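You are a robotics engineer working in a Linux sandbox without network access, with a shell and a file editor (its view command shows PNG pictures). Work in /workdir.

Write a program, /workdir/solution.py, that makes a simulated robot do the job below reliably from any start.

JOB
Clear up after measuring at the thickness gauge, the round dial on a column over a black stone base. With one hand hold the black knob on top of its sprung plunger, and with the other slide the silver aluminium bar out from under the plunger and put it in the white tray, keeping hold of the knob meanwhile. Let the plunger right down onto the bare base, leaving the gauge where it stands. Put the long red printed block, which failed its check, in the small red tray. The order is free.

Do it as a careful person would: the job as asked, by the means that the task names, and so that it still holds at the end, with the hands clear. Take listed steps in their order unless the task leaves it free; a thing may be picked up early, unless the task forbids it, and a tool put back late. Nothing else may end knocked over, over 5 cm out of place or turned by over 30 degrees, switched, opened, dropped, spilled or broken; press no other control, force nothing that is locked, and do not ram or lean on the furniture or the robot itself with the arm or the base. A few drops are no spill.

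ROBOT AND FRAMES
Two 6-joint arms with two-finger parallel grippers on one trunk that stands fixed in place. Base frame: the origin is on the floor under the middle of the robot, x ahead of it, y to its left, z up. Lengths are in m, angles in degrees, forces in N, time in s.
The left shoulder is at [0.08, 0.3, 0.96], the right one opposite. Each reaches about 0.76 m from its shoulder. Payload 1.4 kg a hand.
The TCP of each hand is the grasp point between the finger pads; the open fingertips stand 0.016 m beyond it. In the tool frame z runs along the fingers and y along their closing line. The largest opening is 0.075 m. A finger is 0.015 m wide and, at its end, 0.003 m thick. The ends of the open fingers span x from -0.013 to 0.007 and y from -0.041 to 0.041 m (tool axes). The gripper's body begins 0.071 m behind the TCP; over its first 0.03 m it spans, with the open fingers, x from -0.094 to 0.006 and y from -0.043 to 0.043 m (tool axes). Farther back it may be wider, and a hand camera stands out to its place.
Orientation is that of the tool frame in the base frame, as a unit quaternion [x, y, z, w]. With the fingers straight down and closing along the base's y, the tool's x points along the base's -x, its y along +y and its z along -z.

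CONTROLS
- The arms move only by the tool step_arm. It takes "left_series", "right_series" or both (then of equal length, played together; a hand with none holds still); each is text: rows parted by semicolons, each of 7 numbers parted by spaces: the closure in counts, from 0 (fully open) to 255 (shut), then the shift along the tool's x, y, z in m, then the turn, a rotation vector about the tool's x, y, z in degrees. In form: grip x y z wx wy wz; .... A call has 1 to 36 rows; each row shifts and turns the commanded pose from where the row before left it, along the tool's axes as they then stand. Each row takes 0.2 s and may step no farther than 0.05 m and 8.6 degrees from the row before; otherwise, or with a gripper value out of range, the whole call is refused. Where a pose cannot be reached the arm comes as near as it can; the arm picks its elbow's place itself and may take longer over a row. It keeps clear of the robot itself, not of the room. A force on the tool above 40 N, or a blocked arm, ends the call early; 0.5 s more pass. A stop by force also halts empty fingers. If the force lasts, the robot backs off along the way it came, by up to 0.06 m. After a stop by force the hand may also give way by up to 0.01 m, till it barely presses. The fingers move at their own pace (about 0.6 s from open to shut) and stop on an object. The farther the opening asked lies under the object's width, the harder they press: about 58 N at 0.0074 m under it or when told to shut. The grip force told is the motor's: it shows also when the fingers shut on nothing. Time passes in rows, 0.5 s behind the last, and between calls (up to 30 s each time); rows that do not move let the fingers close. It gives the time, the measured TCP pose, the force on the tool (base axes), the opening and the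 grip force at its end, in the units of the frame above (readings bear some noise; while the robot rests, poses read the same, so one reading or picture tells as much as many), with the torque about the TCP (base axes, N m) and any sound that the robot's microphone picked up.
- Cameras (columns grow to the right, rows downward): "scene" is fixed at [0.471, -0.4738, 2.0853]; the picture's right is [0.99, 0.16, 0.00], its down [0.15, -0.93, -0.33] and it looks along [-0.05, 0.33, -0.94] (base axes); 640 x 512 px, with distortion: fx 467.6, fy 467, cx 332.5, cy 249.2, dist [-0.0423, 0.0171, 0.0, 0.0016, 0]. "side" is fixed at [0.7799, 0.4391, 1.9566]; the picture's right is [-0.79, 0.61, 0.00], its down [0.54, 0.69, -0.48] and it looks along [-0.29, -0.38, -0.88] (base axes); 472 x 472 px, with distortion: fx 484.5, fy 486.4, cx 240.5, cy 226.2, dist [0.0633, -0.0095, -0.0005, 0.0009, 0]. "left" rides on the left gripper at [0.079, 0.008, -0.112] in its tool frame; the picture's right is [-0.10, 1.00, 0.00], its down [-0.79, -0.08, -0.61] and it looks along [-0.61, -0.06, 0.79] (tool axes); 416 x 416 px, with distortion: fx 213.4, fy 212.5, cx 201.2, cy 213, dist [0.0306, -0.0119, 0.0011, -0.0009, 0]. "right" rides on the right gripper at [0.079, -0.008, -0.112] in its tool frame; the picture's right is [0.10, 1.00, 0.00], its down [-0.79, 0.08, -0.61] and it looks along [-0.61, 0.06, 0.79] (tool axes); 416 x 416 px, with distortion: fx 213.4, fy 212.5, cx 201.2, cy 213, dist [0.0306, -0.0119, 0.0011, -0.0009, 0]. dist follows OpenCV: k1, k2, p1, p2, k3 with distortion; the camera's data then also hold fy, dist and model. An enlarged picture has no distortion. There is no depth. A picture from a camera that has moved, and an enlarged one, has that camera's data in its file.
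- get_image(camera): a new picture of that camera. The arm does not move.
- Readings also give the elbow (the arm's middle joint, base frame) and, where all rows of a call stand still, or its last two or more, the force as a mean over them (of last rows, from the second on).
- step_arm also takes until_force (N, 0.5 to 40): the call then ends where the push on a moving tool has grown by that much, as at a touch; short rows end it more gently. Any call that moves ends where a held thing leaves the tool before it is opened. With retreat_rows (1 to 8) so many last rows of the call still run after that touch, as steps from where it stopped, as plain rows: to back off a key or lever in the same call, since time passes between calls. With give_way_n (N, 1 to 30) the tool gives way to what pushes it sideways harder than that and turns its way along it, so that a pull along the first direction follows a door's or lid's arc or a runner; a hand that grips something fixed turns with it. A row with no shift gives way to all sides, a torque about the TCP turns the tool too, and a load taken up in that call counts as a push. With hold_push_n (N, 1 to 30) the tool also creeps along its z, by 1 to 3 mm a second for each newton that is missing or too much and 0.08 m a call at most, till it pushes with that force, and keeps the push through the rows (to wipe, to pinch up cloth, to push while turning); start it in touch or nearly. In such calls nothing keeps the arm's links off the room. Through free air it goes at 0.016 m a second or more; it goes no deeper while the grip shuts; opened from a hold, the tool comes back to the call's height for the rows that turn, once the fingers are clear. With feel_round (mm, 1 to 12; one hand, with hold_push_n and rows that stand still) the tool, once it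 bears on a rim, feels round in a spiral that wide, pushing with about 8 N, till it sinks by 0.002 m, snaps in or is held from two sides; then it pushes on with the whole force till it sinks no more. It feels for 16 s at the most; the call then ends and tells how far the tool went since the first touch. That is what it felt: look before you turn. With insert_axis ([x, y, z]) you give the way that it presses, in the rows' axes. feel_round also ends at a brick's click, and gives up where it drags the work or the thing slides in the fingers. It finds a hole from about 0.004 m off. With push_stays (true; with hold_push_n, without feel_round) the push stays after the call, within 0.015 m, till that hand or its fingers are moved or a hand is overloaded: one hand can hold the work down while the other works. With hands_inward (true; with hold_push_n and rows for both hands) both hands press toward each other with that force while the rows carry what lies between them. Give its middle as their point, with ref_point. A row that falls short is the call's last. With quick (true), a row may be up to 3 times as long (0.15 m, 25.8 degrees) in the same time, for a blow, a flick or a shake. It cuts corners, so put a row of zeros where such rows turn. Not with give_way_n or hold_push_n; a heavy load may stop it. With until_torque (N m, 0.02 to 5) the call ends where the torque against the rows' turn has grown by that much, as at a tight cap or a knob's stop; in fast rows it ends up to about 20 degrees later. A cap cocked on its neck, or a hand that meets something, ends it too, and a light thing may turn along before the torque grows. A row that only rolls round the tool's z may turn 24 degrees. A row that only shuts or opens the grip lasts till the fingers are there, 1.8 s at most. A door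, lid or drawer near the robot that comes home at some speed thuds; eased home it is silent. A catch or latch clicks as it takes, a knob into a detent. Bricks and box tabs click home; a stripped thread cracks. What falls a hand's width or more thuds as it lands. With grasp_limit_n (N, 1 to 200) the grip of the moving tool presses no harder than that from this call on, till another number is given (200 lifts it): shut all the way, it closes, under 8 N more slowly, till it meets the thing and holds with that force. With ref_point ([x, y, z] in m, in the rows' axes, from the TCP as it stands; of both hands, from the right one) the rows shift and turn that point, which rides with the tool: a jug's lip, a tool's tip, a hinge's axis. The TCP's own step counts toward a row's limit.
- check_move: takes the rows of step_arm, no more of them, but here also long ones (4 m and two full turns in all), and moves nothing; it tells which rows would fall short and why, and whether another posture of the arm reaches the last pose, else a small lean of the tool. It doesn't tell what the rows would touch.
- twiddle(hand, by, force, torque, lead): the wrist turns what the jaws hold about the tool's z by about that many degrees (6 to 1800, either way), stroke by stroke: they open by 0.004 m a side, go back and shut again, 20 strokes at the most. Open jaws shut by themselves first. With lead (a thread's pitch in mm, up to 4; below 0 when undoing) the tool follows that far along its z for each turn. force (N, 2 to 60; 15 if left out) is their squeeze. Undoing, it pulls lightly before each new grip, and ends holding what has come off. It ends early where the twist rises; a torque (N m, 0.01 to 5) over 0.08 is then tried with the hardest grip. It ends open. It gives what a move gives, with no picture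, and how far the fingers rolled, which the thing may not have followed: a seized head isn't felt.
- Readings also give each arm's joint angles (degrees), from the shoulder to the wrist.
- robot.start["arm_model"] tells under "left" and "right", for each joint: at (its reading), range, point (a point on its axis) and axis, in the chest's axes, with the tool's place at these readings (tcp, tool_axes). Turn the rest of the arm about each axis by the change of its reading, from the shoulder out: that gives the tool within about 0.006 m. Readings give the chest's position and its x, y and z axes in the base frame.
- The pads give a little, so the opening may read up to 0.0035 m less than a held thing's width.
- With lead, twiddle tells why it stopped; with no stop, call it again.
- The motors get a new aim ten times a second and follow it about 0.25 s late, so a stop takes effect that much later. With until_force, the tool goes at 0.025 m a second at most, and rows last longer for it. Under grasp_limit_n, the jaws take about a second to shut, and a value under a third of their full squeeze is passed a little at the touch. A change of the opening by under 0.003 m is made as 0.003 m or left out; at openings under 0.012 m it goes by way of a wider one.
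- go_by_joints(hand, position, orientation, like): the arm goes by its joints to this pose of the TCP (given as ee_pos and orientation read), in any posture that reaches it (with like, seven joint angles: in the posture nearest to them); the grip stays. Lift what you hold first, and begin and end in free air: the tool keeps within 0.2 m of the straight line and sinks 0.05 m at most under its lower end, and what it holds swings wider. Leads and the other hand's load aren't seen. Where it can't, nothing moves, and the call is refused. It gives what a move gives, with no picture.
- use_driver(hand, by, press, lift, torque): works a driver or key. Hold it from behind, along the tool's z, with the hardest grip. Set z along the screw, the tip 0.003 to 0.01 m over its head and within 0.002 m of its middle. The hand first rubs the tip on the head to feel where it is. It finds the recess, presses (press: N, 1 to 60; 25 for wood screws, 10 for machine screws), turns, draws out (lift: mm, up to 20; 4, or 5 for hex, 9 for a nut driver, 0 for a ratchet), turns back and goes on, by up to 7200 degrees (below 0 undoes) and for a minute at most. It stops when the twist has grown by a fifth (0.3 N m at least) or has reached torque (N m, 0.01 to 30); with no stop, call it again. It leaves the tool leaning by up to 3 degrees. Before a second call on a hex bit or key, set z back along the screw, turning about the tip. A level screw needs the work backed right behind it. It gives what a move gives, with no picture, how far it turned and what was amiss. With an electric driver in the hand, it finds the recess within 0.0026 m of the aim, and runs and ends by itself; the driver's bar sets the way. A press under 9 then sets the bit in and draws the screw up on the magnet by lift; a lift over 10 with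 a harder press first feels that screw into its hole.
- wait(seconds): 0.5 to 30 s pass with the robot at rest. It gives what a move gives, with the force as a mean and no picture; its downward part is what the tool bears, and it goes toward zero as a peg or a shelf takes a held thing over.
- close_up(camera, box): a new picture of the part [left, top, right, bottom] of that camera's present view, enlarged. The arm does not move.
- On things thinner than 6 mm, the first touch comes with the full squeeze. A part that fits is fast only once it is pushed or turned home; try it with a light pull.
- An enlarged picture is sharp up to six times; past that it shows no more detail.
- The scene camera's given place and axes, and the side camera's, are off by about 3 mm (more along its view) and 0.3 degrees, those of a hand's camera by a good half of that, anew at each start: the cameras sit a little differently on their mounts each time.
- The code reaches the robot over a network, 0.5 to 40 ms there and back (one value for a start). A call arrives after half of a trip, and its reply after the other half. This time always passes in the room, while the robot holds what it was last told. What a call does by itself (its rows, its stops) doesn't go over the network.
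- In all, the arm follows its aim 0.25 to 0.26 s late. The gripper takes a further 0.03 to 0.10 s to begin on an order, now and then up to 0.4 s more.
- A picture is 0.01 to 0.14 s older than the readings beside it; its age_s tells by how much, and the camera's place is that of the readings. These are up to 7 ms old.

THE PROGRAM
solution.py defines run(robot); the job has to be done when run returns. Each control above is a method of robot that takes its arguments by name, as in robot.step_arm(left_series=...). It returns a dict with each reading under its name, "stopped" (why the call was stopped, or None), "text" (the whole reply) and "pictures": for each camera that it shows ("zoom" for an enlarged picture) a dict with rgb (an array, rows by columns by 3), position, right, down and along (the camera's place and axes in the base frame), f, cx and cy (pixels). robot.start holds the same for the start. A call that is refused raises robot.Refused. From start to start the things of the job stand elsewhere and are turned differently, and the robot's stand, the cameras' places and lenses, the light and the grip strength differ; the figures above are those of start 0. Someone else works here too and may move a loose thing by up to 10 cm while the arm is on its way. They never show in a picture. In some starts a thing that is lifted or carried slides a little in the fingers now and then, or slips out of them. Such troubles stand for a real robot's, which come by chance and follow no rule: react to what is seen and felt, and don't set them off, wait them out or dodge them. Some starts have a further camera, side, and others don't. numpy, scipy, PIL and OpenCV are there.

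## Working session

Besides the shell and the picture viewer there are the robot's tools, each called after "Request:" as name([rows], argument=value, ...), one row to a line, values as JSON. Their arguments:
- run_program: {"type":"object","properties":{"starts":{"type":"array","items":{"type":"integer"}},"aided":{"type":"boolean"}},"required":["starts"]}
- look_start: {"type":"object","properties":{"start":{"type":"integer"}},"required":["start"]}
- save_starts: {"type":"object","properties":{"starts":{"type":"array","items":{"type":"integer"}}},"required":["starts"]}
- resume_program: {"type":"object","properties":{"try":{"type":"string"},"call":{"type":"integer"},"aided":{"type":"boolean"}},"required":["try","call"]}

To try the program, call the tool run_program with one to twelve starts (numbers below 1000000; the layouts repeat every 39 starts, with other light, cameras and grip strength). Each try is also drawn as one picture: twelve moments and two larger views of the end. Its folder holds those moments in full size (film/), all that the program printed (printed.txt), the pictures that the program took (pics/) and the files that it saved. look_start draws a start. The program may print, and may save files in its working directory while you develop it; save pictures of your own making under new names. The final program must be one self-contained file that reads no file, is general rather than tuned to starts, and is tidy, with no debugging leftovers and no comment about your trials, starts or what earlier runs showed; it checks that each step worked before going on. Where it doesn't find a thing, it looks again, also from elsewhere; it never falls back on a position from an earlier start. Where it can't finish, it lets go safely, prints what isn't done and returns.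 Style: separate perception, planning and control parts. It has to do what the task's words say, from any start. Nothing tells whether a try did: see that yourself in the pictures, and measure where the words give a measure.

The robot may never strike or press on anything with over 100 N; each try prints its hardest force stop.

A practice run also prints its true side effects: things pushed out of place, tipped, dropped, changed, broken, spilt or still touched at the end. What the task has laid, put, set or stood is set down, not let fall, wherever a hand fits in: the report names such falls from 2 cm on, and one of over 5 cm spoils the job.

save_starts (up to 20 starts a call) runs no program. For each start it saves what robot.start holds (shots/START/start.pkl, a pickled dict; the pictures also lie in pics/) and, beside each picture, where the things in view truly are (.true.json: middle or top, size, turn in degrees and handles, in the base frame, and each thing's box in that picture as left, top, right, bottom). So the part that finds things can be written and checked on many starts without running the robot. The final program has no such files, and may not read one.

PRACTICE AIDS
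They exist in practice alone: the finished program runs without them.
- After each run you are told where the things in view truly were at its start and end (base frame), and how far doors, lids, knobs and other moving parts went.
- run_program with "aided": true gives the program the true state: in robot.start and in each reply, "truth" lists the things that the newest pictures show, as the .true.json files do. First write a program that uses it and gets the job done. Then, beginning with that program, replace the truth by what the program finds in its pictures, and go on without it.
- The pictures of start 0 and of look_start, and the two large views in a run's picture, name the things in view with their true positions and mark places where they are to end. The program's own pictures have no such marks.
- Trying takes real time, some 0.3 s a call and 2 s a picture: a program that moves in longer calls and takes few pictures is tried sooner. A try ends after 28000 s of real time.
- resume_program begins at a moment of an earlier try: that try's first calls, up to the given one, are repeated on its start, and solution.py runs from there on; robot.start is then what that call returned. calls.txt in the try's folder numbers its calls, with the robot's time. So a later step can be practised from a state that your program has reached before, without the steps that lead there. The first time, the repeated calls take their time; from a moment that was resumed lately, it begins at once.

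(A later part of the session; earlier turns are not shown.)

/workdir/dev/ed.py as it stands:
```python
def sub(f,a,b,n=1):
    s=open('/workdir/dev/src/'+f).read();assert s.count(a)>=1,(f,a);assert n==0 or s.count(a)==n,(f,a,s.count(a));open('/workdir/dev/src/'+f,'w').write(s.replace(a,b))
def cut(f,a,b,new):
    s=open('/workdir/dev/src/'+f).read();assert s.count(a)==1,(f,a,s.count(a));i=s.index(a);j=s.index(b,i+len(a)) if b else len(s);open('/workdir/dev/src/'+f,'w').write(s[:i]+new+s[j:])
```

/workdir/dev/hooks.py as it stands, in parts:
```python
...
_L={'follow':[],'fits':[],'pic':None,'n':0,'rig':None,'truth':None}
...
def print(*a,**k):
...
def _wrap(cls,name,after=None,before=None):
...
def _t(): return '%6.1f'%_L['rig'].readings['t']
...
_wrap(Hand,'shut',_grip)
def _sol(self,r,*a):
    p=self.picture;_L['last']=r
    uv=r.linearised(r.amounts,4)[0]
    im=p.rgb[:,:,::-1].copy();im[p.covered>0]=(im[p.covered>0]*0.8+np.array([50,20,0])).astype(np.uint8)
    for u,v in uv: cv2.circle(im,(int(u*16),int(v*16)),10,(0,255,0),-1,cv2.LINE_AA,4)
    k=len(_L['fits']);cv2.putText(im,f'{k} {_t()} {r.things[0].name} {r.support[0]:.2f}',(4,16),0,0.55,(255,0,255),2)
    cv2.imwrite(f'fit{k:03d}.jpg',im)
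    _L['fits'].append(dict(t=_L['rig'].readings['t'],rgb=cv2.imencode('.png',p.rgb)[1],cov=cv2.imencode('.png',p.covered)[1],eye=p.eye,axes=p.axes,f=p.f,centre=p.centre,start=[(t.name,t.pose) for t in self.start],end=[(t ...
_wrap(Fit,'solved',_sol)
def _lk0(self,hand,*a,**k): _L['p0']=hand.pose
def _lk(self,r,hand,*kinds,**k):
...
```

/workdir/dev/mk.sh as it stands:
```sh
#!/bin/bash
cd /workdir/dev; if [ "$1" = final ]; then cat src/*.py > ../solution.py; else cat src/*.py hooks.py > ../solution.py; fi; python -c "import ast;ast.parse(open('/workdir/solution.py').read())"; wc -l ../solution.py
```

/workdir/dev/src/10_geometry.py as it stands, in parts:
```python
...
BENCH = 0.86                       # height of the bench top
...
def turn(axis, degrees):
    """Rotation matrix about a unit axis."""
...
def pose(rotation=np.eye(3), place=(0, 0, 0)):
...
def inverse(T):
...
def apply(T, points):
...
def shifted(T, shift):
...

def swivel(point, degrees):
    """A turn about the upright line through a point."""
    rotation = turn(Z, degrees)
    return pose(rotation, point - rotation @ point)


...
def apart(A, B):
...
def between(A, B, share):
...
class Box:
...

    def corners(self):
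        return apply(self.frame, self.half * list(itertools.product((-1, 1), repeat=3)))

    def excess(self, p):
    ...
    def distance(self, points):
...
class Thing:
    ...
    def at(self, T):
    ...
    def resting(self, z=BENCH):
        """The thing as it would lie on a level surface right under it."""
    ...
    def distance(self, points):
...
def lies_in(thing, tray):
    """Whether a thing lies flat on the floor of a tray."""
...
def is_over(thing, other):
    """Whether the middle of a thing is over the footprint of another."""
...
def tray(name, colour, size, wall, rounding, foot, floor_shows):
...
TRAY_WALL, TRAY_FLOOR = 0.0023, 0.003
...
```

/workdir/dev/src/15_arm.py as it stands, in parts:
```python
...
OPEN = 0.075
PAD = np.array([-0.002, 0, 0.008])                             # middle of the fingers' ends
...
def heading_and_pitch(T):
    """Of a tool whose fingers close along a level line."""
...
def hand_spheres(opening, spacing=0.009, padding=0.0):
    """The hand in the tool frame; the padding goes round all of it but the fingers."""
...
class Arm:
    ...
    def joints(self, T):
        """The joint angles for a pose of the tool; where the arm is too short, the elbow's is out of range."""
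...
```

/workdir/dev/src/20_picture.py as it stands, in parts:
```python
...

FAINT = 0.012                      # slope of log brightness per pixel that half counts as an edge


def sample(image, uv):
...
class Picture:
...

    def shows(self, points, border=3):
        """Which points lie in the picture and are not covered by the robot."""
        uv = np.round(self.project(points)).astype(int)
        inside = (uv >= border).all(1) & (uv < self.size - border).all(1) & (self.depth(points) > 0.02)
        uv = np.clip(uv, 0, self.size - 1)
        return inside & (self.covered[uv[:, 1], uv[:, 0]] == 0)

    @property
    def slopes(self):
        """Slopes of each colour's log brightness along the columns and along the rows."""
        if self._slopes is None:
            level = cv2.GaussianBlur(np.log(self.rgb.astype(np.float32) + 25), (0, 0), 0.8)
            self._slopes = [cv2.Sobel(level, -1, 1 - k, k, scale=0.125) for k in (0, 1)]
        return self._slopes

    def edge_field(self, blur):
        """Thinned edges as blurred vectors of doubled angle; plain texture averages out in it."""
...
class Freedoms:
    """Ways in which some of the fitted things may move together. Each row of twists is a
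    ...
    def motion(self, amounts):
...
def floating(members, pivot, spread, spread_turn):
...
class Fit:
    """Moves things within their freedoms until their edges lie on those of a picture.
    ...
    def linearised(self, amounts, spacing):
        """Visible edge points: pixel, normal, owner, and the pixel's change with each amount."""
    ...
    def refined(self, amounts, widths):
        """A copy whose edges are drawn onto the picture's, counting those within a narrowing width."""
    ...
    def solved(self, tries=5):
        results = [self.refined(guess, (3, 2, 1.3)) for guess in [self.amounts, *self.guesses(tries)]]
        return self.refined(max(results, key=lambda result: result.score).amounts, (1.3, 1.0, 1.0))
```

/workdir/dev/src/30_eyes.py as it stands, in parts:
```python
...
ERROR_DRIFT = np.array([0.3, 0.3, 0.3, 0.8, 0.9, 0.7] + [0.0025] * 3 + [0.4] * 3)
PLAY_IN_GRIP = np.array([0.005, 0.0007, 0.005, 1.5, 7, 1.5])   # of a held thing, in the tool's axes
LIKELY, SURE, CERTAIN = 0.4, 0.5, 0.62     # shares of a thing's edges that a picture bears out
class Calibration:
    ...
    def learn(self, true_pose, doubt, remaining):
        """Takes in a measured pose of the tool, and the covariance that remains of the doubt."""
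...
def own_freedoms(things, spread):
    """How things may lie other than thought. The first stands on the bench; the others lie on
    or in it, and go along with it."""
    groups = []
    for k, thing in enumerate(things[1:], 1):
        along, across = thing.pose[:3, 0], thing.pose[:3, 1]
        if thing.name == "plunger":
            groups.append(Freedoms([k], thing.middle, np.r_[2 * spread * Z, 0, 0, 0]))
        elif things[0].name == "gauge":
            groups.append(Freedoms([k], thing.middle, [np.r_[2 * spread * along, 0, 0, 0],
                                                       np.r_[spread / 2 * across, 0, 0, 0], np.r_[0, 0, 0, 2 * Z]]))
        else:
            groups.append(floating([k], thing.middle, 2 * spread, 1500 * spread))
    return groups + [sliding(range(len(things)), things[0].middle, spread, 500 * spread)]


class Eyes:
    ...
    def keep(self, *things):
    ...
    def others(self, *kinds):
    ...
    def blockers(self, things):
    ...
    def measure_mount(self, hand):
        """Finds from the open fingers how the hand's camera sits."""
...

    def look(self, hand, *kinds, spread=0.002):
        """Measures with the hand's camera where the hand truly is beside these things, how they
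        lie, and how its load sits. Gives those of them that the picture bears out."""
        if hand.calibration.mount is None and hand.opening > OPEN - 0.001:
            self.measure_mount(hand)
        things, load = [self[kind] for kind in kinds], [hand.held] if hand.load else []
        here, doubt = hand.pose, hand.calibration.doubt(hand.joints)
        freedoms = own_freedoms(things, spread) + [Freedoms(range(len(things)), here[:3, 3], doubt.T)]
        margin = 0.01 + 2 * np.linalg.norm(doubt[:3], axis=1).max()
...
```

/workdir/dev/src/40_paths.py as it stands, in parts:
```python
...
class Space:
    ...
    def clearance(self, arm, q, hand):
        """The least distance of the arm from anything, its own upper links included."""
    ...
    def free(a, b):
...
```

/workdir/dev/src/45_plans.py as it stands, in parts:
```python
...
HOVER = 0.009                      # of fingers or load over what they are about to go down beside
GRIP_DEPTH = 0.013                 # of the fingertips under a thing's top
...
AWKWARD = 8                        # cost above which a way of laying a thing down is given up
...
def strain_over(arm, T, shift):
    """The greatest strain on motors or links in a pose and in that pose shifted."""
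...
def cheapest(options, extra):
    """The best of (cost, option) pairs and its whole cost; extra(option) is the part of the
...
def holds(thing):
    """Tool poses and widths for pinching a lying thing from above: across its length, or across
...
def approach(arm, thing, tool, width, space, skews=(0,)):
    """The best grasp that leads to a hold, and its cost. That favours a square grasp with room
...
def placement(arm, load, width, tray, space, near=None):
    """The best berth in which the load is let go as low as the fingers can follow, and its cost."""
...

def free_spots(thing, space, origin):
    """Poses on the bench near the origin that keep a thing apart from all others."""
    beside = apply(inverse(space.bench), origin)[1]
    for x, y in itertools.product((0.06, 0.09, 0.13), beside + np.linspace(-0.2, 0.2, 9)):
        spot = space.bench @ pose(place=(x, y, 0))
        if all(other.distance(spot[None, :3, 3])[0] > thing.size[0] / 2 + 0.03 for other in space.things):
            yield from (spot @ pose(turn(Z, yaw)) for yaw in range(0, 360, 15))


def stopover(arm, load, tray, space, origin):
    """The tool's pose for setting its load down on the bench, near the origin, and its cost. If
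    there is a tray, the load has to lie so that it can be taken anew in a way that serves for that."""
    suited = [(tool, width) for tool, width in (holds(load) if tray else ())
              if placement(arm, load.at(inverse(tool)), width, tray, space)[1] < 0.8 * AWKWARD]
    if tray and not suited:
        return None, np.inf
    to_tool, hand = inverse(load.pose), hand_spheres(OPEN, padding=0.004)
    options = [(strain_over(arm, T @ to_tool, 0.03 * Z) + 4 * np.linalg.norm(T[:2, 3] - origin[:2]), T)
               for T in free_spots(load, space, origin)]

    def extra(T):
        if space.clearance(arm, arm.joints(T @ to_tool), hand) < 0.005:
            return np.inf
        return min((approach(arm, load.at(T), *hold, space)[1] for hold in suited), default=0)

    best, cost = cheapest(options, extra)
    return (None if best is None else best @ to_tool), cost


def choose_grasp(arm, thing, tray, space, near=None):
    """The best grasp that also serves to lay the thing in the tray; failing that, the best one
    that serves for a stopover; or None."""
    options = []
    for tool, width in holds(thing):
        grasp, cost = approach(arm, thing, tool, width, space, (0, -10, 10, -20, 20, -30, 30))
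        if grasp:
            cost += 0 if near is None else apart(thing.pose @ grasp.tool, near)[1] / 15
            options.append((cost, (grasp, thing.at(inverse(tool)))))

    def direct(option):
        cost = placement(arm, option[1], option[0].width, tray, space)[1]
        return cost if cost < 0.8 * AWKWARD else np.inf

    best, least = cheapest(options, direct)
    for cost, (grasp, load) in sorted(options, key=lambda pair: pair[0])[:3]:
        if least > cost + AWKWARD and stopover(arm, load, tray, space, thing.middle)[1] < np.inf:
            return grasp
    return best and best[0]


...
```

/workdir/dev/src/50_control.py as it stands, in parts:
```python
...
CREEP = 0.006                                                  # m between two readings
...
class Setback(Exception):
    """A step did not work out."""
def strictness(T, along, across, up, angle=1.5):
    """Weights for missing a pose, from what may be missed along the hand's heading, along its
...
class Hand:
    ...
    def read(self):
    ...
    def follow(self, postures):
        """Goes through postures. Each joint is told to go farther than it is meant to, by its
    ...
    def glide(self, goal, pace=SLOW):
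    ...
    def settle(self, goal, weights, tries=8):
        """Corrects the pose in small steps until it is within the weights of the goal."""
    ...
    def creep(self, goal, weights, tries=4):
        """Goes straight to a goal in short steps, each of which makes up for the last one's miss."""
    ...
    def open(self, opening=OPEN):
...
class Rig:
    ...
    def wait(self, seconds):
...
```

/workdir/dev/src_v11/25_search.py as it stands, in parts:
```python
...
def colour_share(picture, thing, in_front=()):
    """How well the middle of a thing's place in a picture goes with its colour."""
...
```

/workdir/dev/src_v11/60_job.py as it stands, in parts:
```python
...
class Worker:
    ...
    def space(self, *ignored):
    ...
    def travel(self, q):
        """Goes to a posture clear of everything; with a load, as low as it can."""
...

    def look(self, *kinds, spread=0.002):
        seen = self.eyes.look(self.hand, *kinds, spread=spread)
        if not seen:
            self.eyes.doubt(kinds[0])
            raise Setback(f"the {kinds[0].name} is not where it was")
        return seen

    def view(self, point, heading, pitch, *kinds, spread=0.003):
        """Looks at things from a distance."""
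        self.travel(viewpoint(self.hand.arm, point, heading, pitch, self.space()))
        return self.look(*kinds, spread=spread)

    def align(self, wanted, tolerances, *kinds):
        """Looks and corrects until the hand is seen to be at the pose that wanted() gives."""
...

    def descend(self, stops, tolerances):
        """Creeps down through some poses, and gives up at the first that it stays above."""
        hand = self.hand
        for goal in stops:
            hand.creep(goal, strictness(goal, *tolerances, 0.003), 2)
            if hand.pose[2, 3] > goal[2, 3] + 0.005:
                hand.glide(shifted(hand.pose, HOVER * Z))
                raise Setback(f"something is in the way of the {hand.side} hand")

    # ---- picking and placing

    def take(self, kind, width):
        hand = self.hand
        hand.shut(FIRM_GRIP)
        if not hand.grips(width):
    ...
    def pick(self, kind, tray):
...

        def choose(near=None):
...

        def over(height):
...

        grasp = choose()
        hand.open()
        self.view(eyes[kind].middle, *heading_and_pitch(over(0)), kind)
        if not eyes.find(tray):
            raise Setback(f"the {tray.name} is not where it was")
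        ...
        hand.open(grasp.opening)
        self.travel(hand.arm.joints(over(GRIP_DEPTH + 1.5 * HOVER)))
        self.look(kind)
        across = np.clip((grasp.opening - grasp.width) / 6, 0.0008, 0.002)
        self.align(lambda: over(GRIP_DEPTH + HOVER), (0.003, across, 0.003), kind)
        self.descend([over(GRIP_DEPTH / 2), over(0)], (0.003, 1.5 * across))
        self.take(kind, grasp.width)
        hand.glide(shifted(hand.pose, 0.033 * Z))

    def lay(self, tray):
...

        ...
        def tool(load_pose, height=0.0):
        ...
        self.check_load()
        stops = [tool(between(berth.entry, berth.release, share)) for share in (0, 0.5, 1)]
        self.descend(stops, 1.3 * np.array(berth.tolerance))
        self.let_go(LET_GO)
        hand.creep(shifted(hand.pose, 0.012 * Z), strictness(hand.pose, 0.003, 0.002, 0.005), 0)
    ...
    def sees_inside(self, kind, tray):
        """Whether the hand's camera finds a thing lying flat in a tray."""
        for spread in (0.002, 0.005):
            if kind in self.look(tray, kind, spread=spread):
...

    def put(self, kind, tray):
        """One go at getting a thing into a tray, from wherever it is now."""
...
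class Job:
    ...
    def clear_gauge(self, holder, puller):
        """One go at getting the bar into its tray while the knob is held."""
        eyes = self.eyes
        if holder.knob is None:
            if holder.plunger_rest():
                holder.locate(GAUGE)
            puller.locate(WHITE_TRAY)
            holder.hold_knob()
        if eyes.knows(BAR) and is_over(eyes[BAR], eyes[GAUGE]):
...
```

```bash
cd /workdir/dev; cat > e20.py <<'E'
from ed import *
sub('10_geometry.py','''def swivel(point, degrees):
    """A turn about the upright line through a point."""
    rotation = turn(Z, degrees)
''','''def swivel(point, degrees, axis=Z):
    """A turn about a line through a point, by default the upright one."""
    rotation = turn(axis, degrees)
''')
sub('10_geometry.py','''    def corners(self):
        return apply(self.pose, np.vstack([solid.corners() for solid in self.solids]))
''','''    def tipped(self, axis, degrees):
        """The thing turned about one of its own axes, with its lowest corner as high as before."""
        other = self.at(swivel(self.middle, degrees, self.pose[:3, :3] @ axis) @ self.pose)
        return other.at(shifted(other.pose, (self.corners()[:, 2].min() - other.corners()[:, 2].min()) * Z))

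    def corners(self):
        return apply(self.pose, np.vstack([solid.corners() for solid in self.solids]))
''')
sub('20_picture.py','''        return self.refined(max(results, key=lambda result: result.score).amounts, (1.3, 1.0, 1.0))
''','''        return self.refined(max(results, key=lambda result: result.score).amounts, (1.3, 1.0, 1.0))

    @property
    def evidence(self):
        """By how many edge points the first thing is borne out beyond what chance gives."""
        return (self.support[0] - BY_CHANCE) * self.seen[0]


def likeliest(picture, guesses, freedom, blockers):
    """The best of the fits of one thing that start from several guesses."""
    return max((Fit(picture, [guess], [freedom], blockers).solved(3) for guess in guesses),
               key=lambda fit: fit.evidence)
''')
sub('20_picture.py','''that half counts as an edge
''','''that half counts as an edge
BY_CHANCE = 0.45                   # share of a thing's edges that a wrong fit may find borne out
''')
cut('30_eyes.py','PLAY_IN_GRIP =','LIKELY,','''FIRM_SEAT = np.array([0.0015, 0.0004, 0.0015, 0.5, 2, 0.5])    # play of a held thing, in the tool's axes
LOOSE_SEAT = np.array([0.008, 0.0005, 0.008, 0.7, 5, 0.7])
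SLIPS = ((0, 0), (-10, 0), (10, 0), (-20, 0), (20, 0), (0, 0.018), (0, -0.018))     # its tilts and slides
''')
sub('30_eyes.py','[np.r_[2 * spread * along, 0, 0, 0],','[np.r_[6 * spread * along, 0, 0, 0],')
cut('30_eyes.py','    def look(self, hand',None,'''    def measure_load(self, hand, picture):
        """Finds how the load sits in the fingers; it may have slid or tipped in them."""
        here, held = hand.pose, hand.held
        pad, across = apply(here, PAD), here[:3, 1]
        firm, loose = (Freedoms([0], pad, np.kron(np.eye(2), here[:3, :3].T) * play[:, None])
                       for play in (FIRM_SEAT, LOOSE_SEAT))
        fit = likeliest(picture, [held], firm, self.others())
        if fit.support[0] < 0.78:
            guesses = [held.at(shifted(swivel(pad, tilt, across) @ held.pose, slide * np.cross(across, Z)))
                       for tilt, slide in SLIPS]
            slipped = likeliest(picture, guesses, loose, self.others())
            if slipped.support[0] > SURE and slipped.evidence > fit.evidence + 8:
                fit = slipped
        if fit.support[0] > LIKELY:
            hand.load = held.at(inverse(here) @ fit.things[0].pose)

    def look(self, hand, *kinds, spread=0.002):
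        """Measures with the hand's camera where the hand truly is beside these things, how they
        lie, and how its load sits. Gives those of them that the picture bears out."""
        if hand.calibration.mount is None and hand.opening > OPEN - 0.001:
            self.measure_mount(hand)
        things, load = [self[kind] for kind in kinds], [hand.held] if hand.load else []
        here, doubt = hand.pose, hand.calibration.doubt(hand.joints)
        freedoms = own_freedoms(things, spread) + [Freedoms(range(len(things)), here[:3, 3], doubt.T)]
        margin = 0.01 + 2 * np.linalg.norm(doubt[:3], axis=1).max()
        picture = self.picture(hand.side, np.vstack([thing.corners() for thing in things + load]), margin)
        if load:
            self.measure_load(hand, picture)
        fit = Fit(picture, things, freedoms, self.blockers(things)).solved()
        if fit.seen[0] < 30 or fit.support[0] < LIKELY or colour_share(picture, fit.things[0], load) < 0.5:
            return []
        error = freedoms[-1].motion(fit.amounts[-6:])
        hand.calibration.learn(inverse(error) @ here, doubt, np.linalg.inv(fit.certainty)[-6:, -6:])
        seen = [k for k in range(len(things)) if fit.support[k] > LIKELY]
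        self.keep(*(fit.things[k].at(inverse(error) @ fit.things[k].pose) for k in seen))
        return [kinds[k] for k in seen]

    def look_inside(self, hand, kind, tray):
        """Whether the hand's camera finds a thing at a tray, where it may also lean on the rim."""
        flat = self[kind].resting(BENCH + TRAY_FLOOR)
        lean = np.degrees(np.arcsin(np.minimum((tray.size[2] - TRAY_FLOOR) / kind.size[:2], 0.55)))
        poses = [flat] + [flat.tipped(axis, sign * angle) for axis, angle in zip((Y, X), lean) for sign in (-1, 1)]
        guesses = [thing.at(thing.pose @ pose(place=slide * X)) for thing in poses for slide in (0, -0.015, 0.015)]
        picture = self.picture(hand.side, self[tray].corners(), 0.025)
        fit = likeliest(picture, guesses, floating([0], flat.middle, 0.005, 5), self.others(kind))
        if fit.support[0] > SURE and fit.evidence > 8:
            self.keep(fit.things[0])
            return True
        self.doubt(kind)
        return False
''')
cut('45_plans.py','def free_spots(','def choose_grasp','''def free_spots(thing, space, origin):
    """Poses on the bench near the origin that keep a thing apart from all others."""
    beside = apply(inverse(space.bench), origin)[1]
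    for x, y in itertools.product((0.06, 0.09, 0.13), beside + np.linspace(-0.25, 0.25, 11)):
        spot = space.bench @ pose(place=(x, y, 0))
        if all(other.distance(spot[None, :3, 3])[0] > thing.size[0] / 2 + 0.02 for other in space.things):
            yield from (spot @ pose(turn(Z, yaw)) for yaw in range(0, 360, 15))


def stopover(arm, load, tray, space, origin):
    """The tool's pose for setting its load down on the bench, near the origin, and its cost. If
    there is a tray, the load has to lie so that it can be taken anew in a way that serves for that."""
    suited = [(tool, width) for tool, width in (holds(load) if tray else ())
              if placement(arm, load.at(inverse(tool)), width, tray, space)[1] < 0.8 * AWKWARD]
    if tray and not suited:
        return None, np.inf
    hand = hand_spheres(OPEN, padding=0.004)
    leanings = {tilt: load.at(pose()).tipped(Y, tilt).pose @ inverse(load.pose) for tilt in (0, -8, 8, -16, 16)}
    options = [(strain_over(arm, spot @ tool, 0.03 * Z) + 4 * np.linalg.norm(spot[:2, 3] - origin[:2]) + abs(tilt) / 4,
                (spot, spot @ tool)) for spot in free_spots(load, space, origin) for tilt, tool in leanings.items()]

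    def extra(option):
        spot, T = option
        if space.clearance(arm, arm.joints(T), hand) < 0.003:
            return np.inf
        return min((approach(arm, load.at(spot), *hold, space)[1] for hold in suited), default=0)

    best, cost = cheapest(options, extra)
    return best and best[1], cost


''')
cut('60_job.py','    def look(self, *kinds','    def view(','''    def look(self, *kinds, spread=0.002):
        """Gives those of the things that the hand's camera finds; the first has to be among them."""
        seen = self.eyes.look(self.hand, *kinds, spread=spread)
        if not seen:
            self.eyes.rig.wait(2)
            seen = self.eyes.look(self.hand, *kinds, spread=spread + 0.003)
        if not seen:
            self.eyes.doubt(kinds[0])
            raise Setback(f"the {kinds[0].name} is not where it was")
        return seen

''')
cut('60_job.py','    def descend(self','    # ---- picking','''    def descend(self, corners, tolerances, near_enough):
        """Creeps down through some poses. Where the hand stays above its way, it goes back up,
        unless it is near enough to the last pose."""
        hand, corners = self.hand, [self.hand.pose, *corners]
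        stops = [between(a, b, share) for a, b in zip(corners, corners[1:])
                 for share in np.linspace(0, 1, max(round(apart(a, b)[0] / CREEP), 1) + 1)[1:]]
        for stop in stops:
            hand.creep(stop, strictness(stop, *tolerances, 0.003), 1)
            if hand.pose[2, 3] > stop[2, 3] + 0.005:
                if hand.pose[2, 3] < stops[-1][2, 3] + near_enough:
                    return
                hand.ease_off()
                hand.glide(corners[0])
                raise Setback(f"something is in the way of the {hand.side} hand")
        hand.settle(stop, strictness(stop, *tolerances, 0.003), 1)

''')
sub('60_job.py','''        grasp = choose()
        hand.open()
        self.view(eyes[kind].middle, *heading_and_pitch(over(0)), kind)
''','''        grasp, scene = choose(), [tray] * is_over(eyes[kind], eyes[tray]) + [kind]
        hand.open()
        self.view(eyes[kind].middle, *heading_and_pitch(over(0)), *scene)
''')
sub('60_job.py','''        self.travel(hand.arm.joints(over(GRIP_DEPTH + 1.5 * HOVER)))
        self.look(kind)
''','''        above = GRIP_DEPTH + HOVER + max(BENCH + scene[0].size[2] - eyes[kind].corners()[:, 2].max(), 0)
        self.travel(hand.arm.joints(over(above + HOVER / 2)))
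        self.look(*scene)
''')
sub('60_job.py','''        self.align(lambda: over(GRIP_DEPTH + HOVER), (0.003, across, 0.003), kind)
        self.descend([over(GRIP_DEPTH / 2), over(0)], (0.003, 1.5 * across))
        self.take(kind, grasp.width)
        hand.glide(shifted(hand.pose, 0.033 * Z))
''','''        self.align(lambda: over(above), (0.003, across, 0.003), *scene)
        self.descend([over(0)], (0.003, 1.5 * across), 0.006)
        self.take(kind, grasp.width)
        hand.glide(shifted(hand.pose, (scene[0].size[2] + 0.008) * Z))
''')
sub('60_job.py','''        stops = [tool(between(berth.entry, berth.release, share)) for share in (0, 0.5, 1)]
        self.descend(stops, 1.3 * np.array(berth.tolerance))
''','''        self.descend([tool(berth.entry), tool(berth.release)], 1.3 * np.array(berth.tolerance), 0.01)
''')
cut('60_job.py','        for spread in (0.002, 0.005):','    def put(','''        eyes = self.eyes
        if kind in self.look(tray, kind) and lies_in(eyes[kind], eyes[tray]):
            return True
        return eyes.look_inside(self.hand, kind, tray) and lies_in(eyes[kind], eyes[tray])

''')
sub('50_control.py','''    @property
    def arm(self):''','''    def ease_off(self):
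        """Forgets the sag that a blocked arm has been taken to have."""
        self.sag = self.free_sag

    @property
    def arm(self):''')
E
grep -n "sag" src/50_control.py
```

```text
48:        self.aim, self.order, self.sag, self.way = self.read_pose, self.joints, np.zeros(6), np.zeros(6)
93:        friction and by what it has been seen to sag."""
98:            orders.append(np.clip(q + self.sag + FRICTION_LAG * self.way, JOINT_LOW, JOINT_HIGH))
102:        self.sag = np.clip(self.sag + 0.7 * (seen - self.sag), -MOST_SAG, MOST_SAG)
```

```bash
cd /workdir/dev; python - <<'E'
s=open('e20.py').read()
s=s[:s.index("sub('50_control.py','''    @property\n    def arm")]
s+='''sub('50_control.py',"""    def open(self, opening=OPEN):""","""    def relax(self, sag):
        \\"\\"\\"Stops pushing on what blocks the arm, given the sag that it had while it was free.\\"\\"\\"
        self.sag = sag
        self.follow([self.joints])

    def open(self, opening=OPEN):""")
'''
s=s.replace('''        hand, corners = self.hand, [self.hand.pose, *corners]''','''        hand, corners, sag = self.hand, [self.hand.pose, *corners], self.hand.sag''')
s=s.replace('''                if hand.pose[2, 3] < stops[-1][2, 3] + near_enough:
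                    return
                hand.ease_off()
''','''                hand.relax(sag)
                if hand.pose[2, 3] < stops[-1][2, 3] + near_enough:
                    return
''')
open('e20.py','w').write(s)
E
python e20.py
python - <<'E'
s=open('/workdir/dev/hooks.py').read()
s=s.replace('''def _sol(self,r,*a):
    p=self.picture;_L['last']=r
''','''def _sol(self,r,*a):
    if _L.get('mute'): return
    p=self.picture;_L['last']=r
''')
s=s.replace('''    k=len(_L['fits']);cv2.putText''','''    for h in _L['rig'].hands.values():
        if h.load and _L['cam']==h.side:
            for u,v in Fit(p,[h.held],[],r.things).linearised(np.zeros(0),4)[0]: cv2.circle(im,(int(u*16),int(v*16)),10,(0,200,255),-1,cv2.LINE_AA,4)
    k=len(_L['fits']);cv2.putText''')
s=s.replace('''def _lk0(''','''_lik=likeliest
def likeliest(*a):
    _L['mute']=True;r=_lik(*a);_L['mute']=False;_L.setdefault('lik',[]).append(r);return r
def _ml0(self,hand,p): _L['h0']=hand.held;_L['lik']=[]
def _ml(self,r,hand,p):
    a,b=_L['h0'],hand.held;T=hand.pose;ax=np.array([np.cross(T[:3,1],Z),T[:3,1],Z])
    print(_t(),'   load',' '.join('%.2f/%d'%(F.support[0],F.seen[0]) for F in _L['lik']),np.round(1000*ax@(b.middle-a.middle),1),'%.1f'%apart(a.pose,b.pose)[1])
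_wrap(Eyes,'measure_load',_ml,_ml0)
def _li(self,r,hand,kind,tray):
    F=_L['lik'][-1];_sol(F,F);print(_t(),f'  inside#{len(_L["fits"])-1}',r,'%.2f/%d'%(F.support[0],F.seen[0]),np.round(F.things[0].middle,3))
_wrap(Eyes,'look_inside',_li)
def _lk0(''')
open('/workdir/dev/hooks.py','w').write(s)
E
./mk.sh; export OMP_NUM_THREADS=1 OPENBLAS_NUM_THREADS=1; (python p1.py 0 > /tmp/a.txt & python p1.py 1 > /tmp/b.txt; wait; cat /tmp/a.txt /tmp/b.txt | sort -n | grep -E "STOP|NO|Error|line")
```

```text
2170 ../solution.py
 4 c 3.8 w40 sk  0 p 34 x  0 room 61 > p 22 room 32 fall 13 | knob 0.1 | c12.1 sk 33 p18 in 12 room 15 | c2.0 sk  0 p34 in 12 room 19 NO PLACE 1.4s
 7 blk NONE                                             | knob 0.1 | c13.8 sk 34 p14 in 12 room 20 | c2.5 sk  0 p30 in 12 room 25 NO PLACE 3.2s
10 c 1.7 w40 sk  0 p 54 x-19 room 50 > p 66 room 34 fall  9 | knob 0.1 | bar NONE 2.4s
13 c 2.8 w40 sk  0 p 49 x  0 room 74 > p 37 room 42 fall 14 | knob 0.2 | bar NONE 1.0s
17 blk NONE                                             | knob 0.1 | bar NONE 0.9s
30 c 1.6 w40 sk  0 p 49 x 19 room 23 > p 61 room 49 fall  9 | knob 0.2 | bar NONE 1.4s
32 blk NONE                                             | knob 0.1 | c12.1 sk 33 p18 in 12 room 15 | c2.0 sk  0 p34 in 12 room 19 > c1.9 p44 room 51 fall 12 3.5s
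36 c inf w40 sk 20 p 39 x 19 room 25 STOP 1.3 [ 0.6  -0.19]  | knob 0.2 | c2.3 sk  0 p36 in 20 room 18 | c1.7 sk  0 p38 in 48 room 16 > c1.2 p43 room 43 fall  5 9.0s
```

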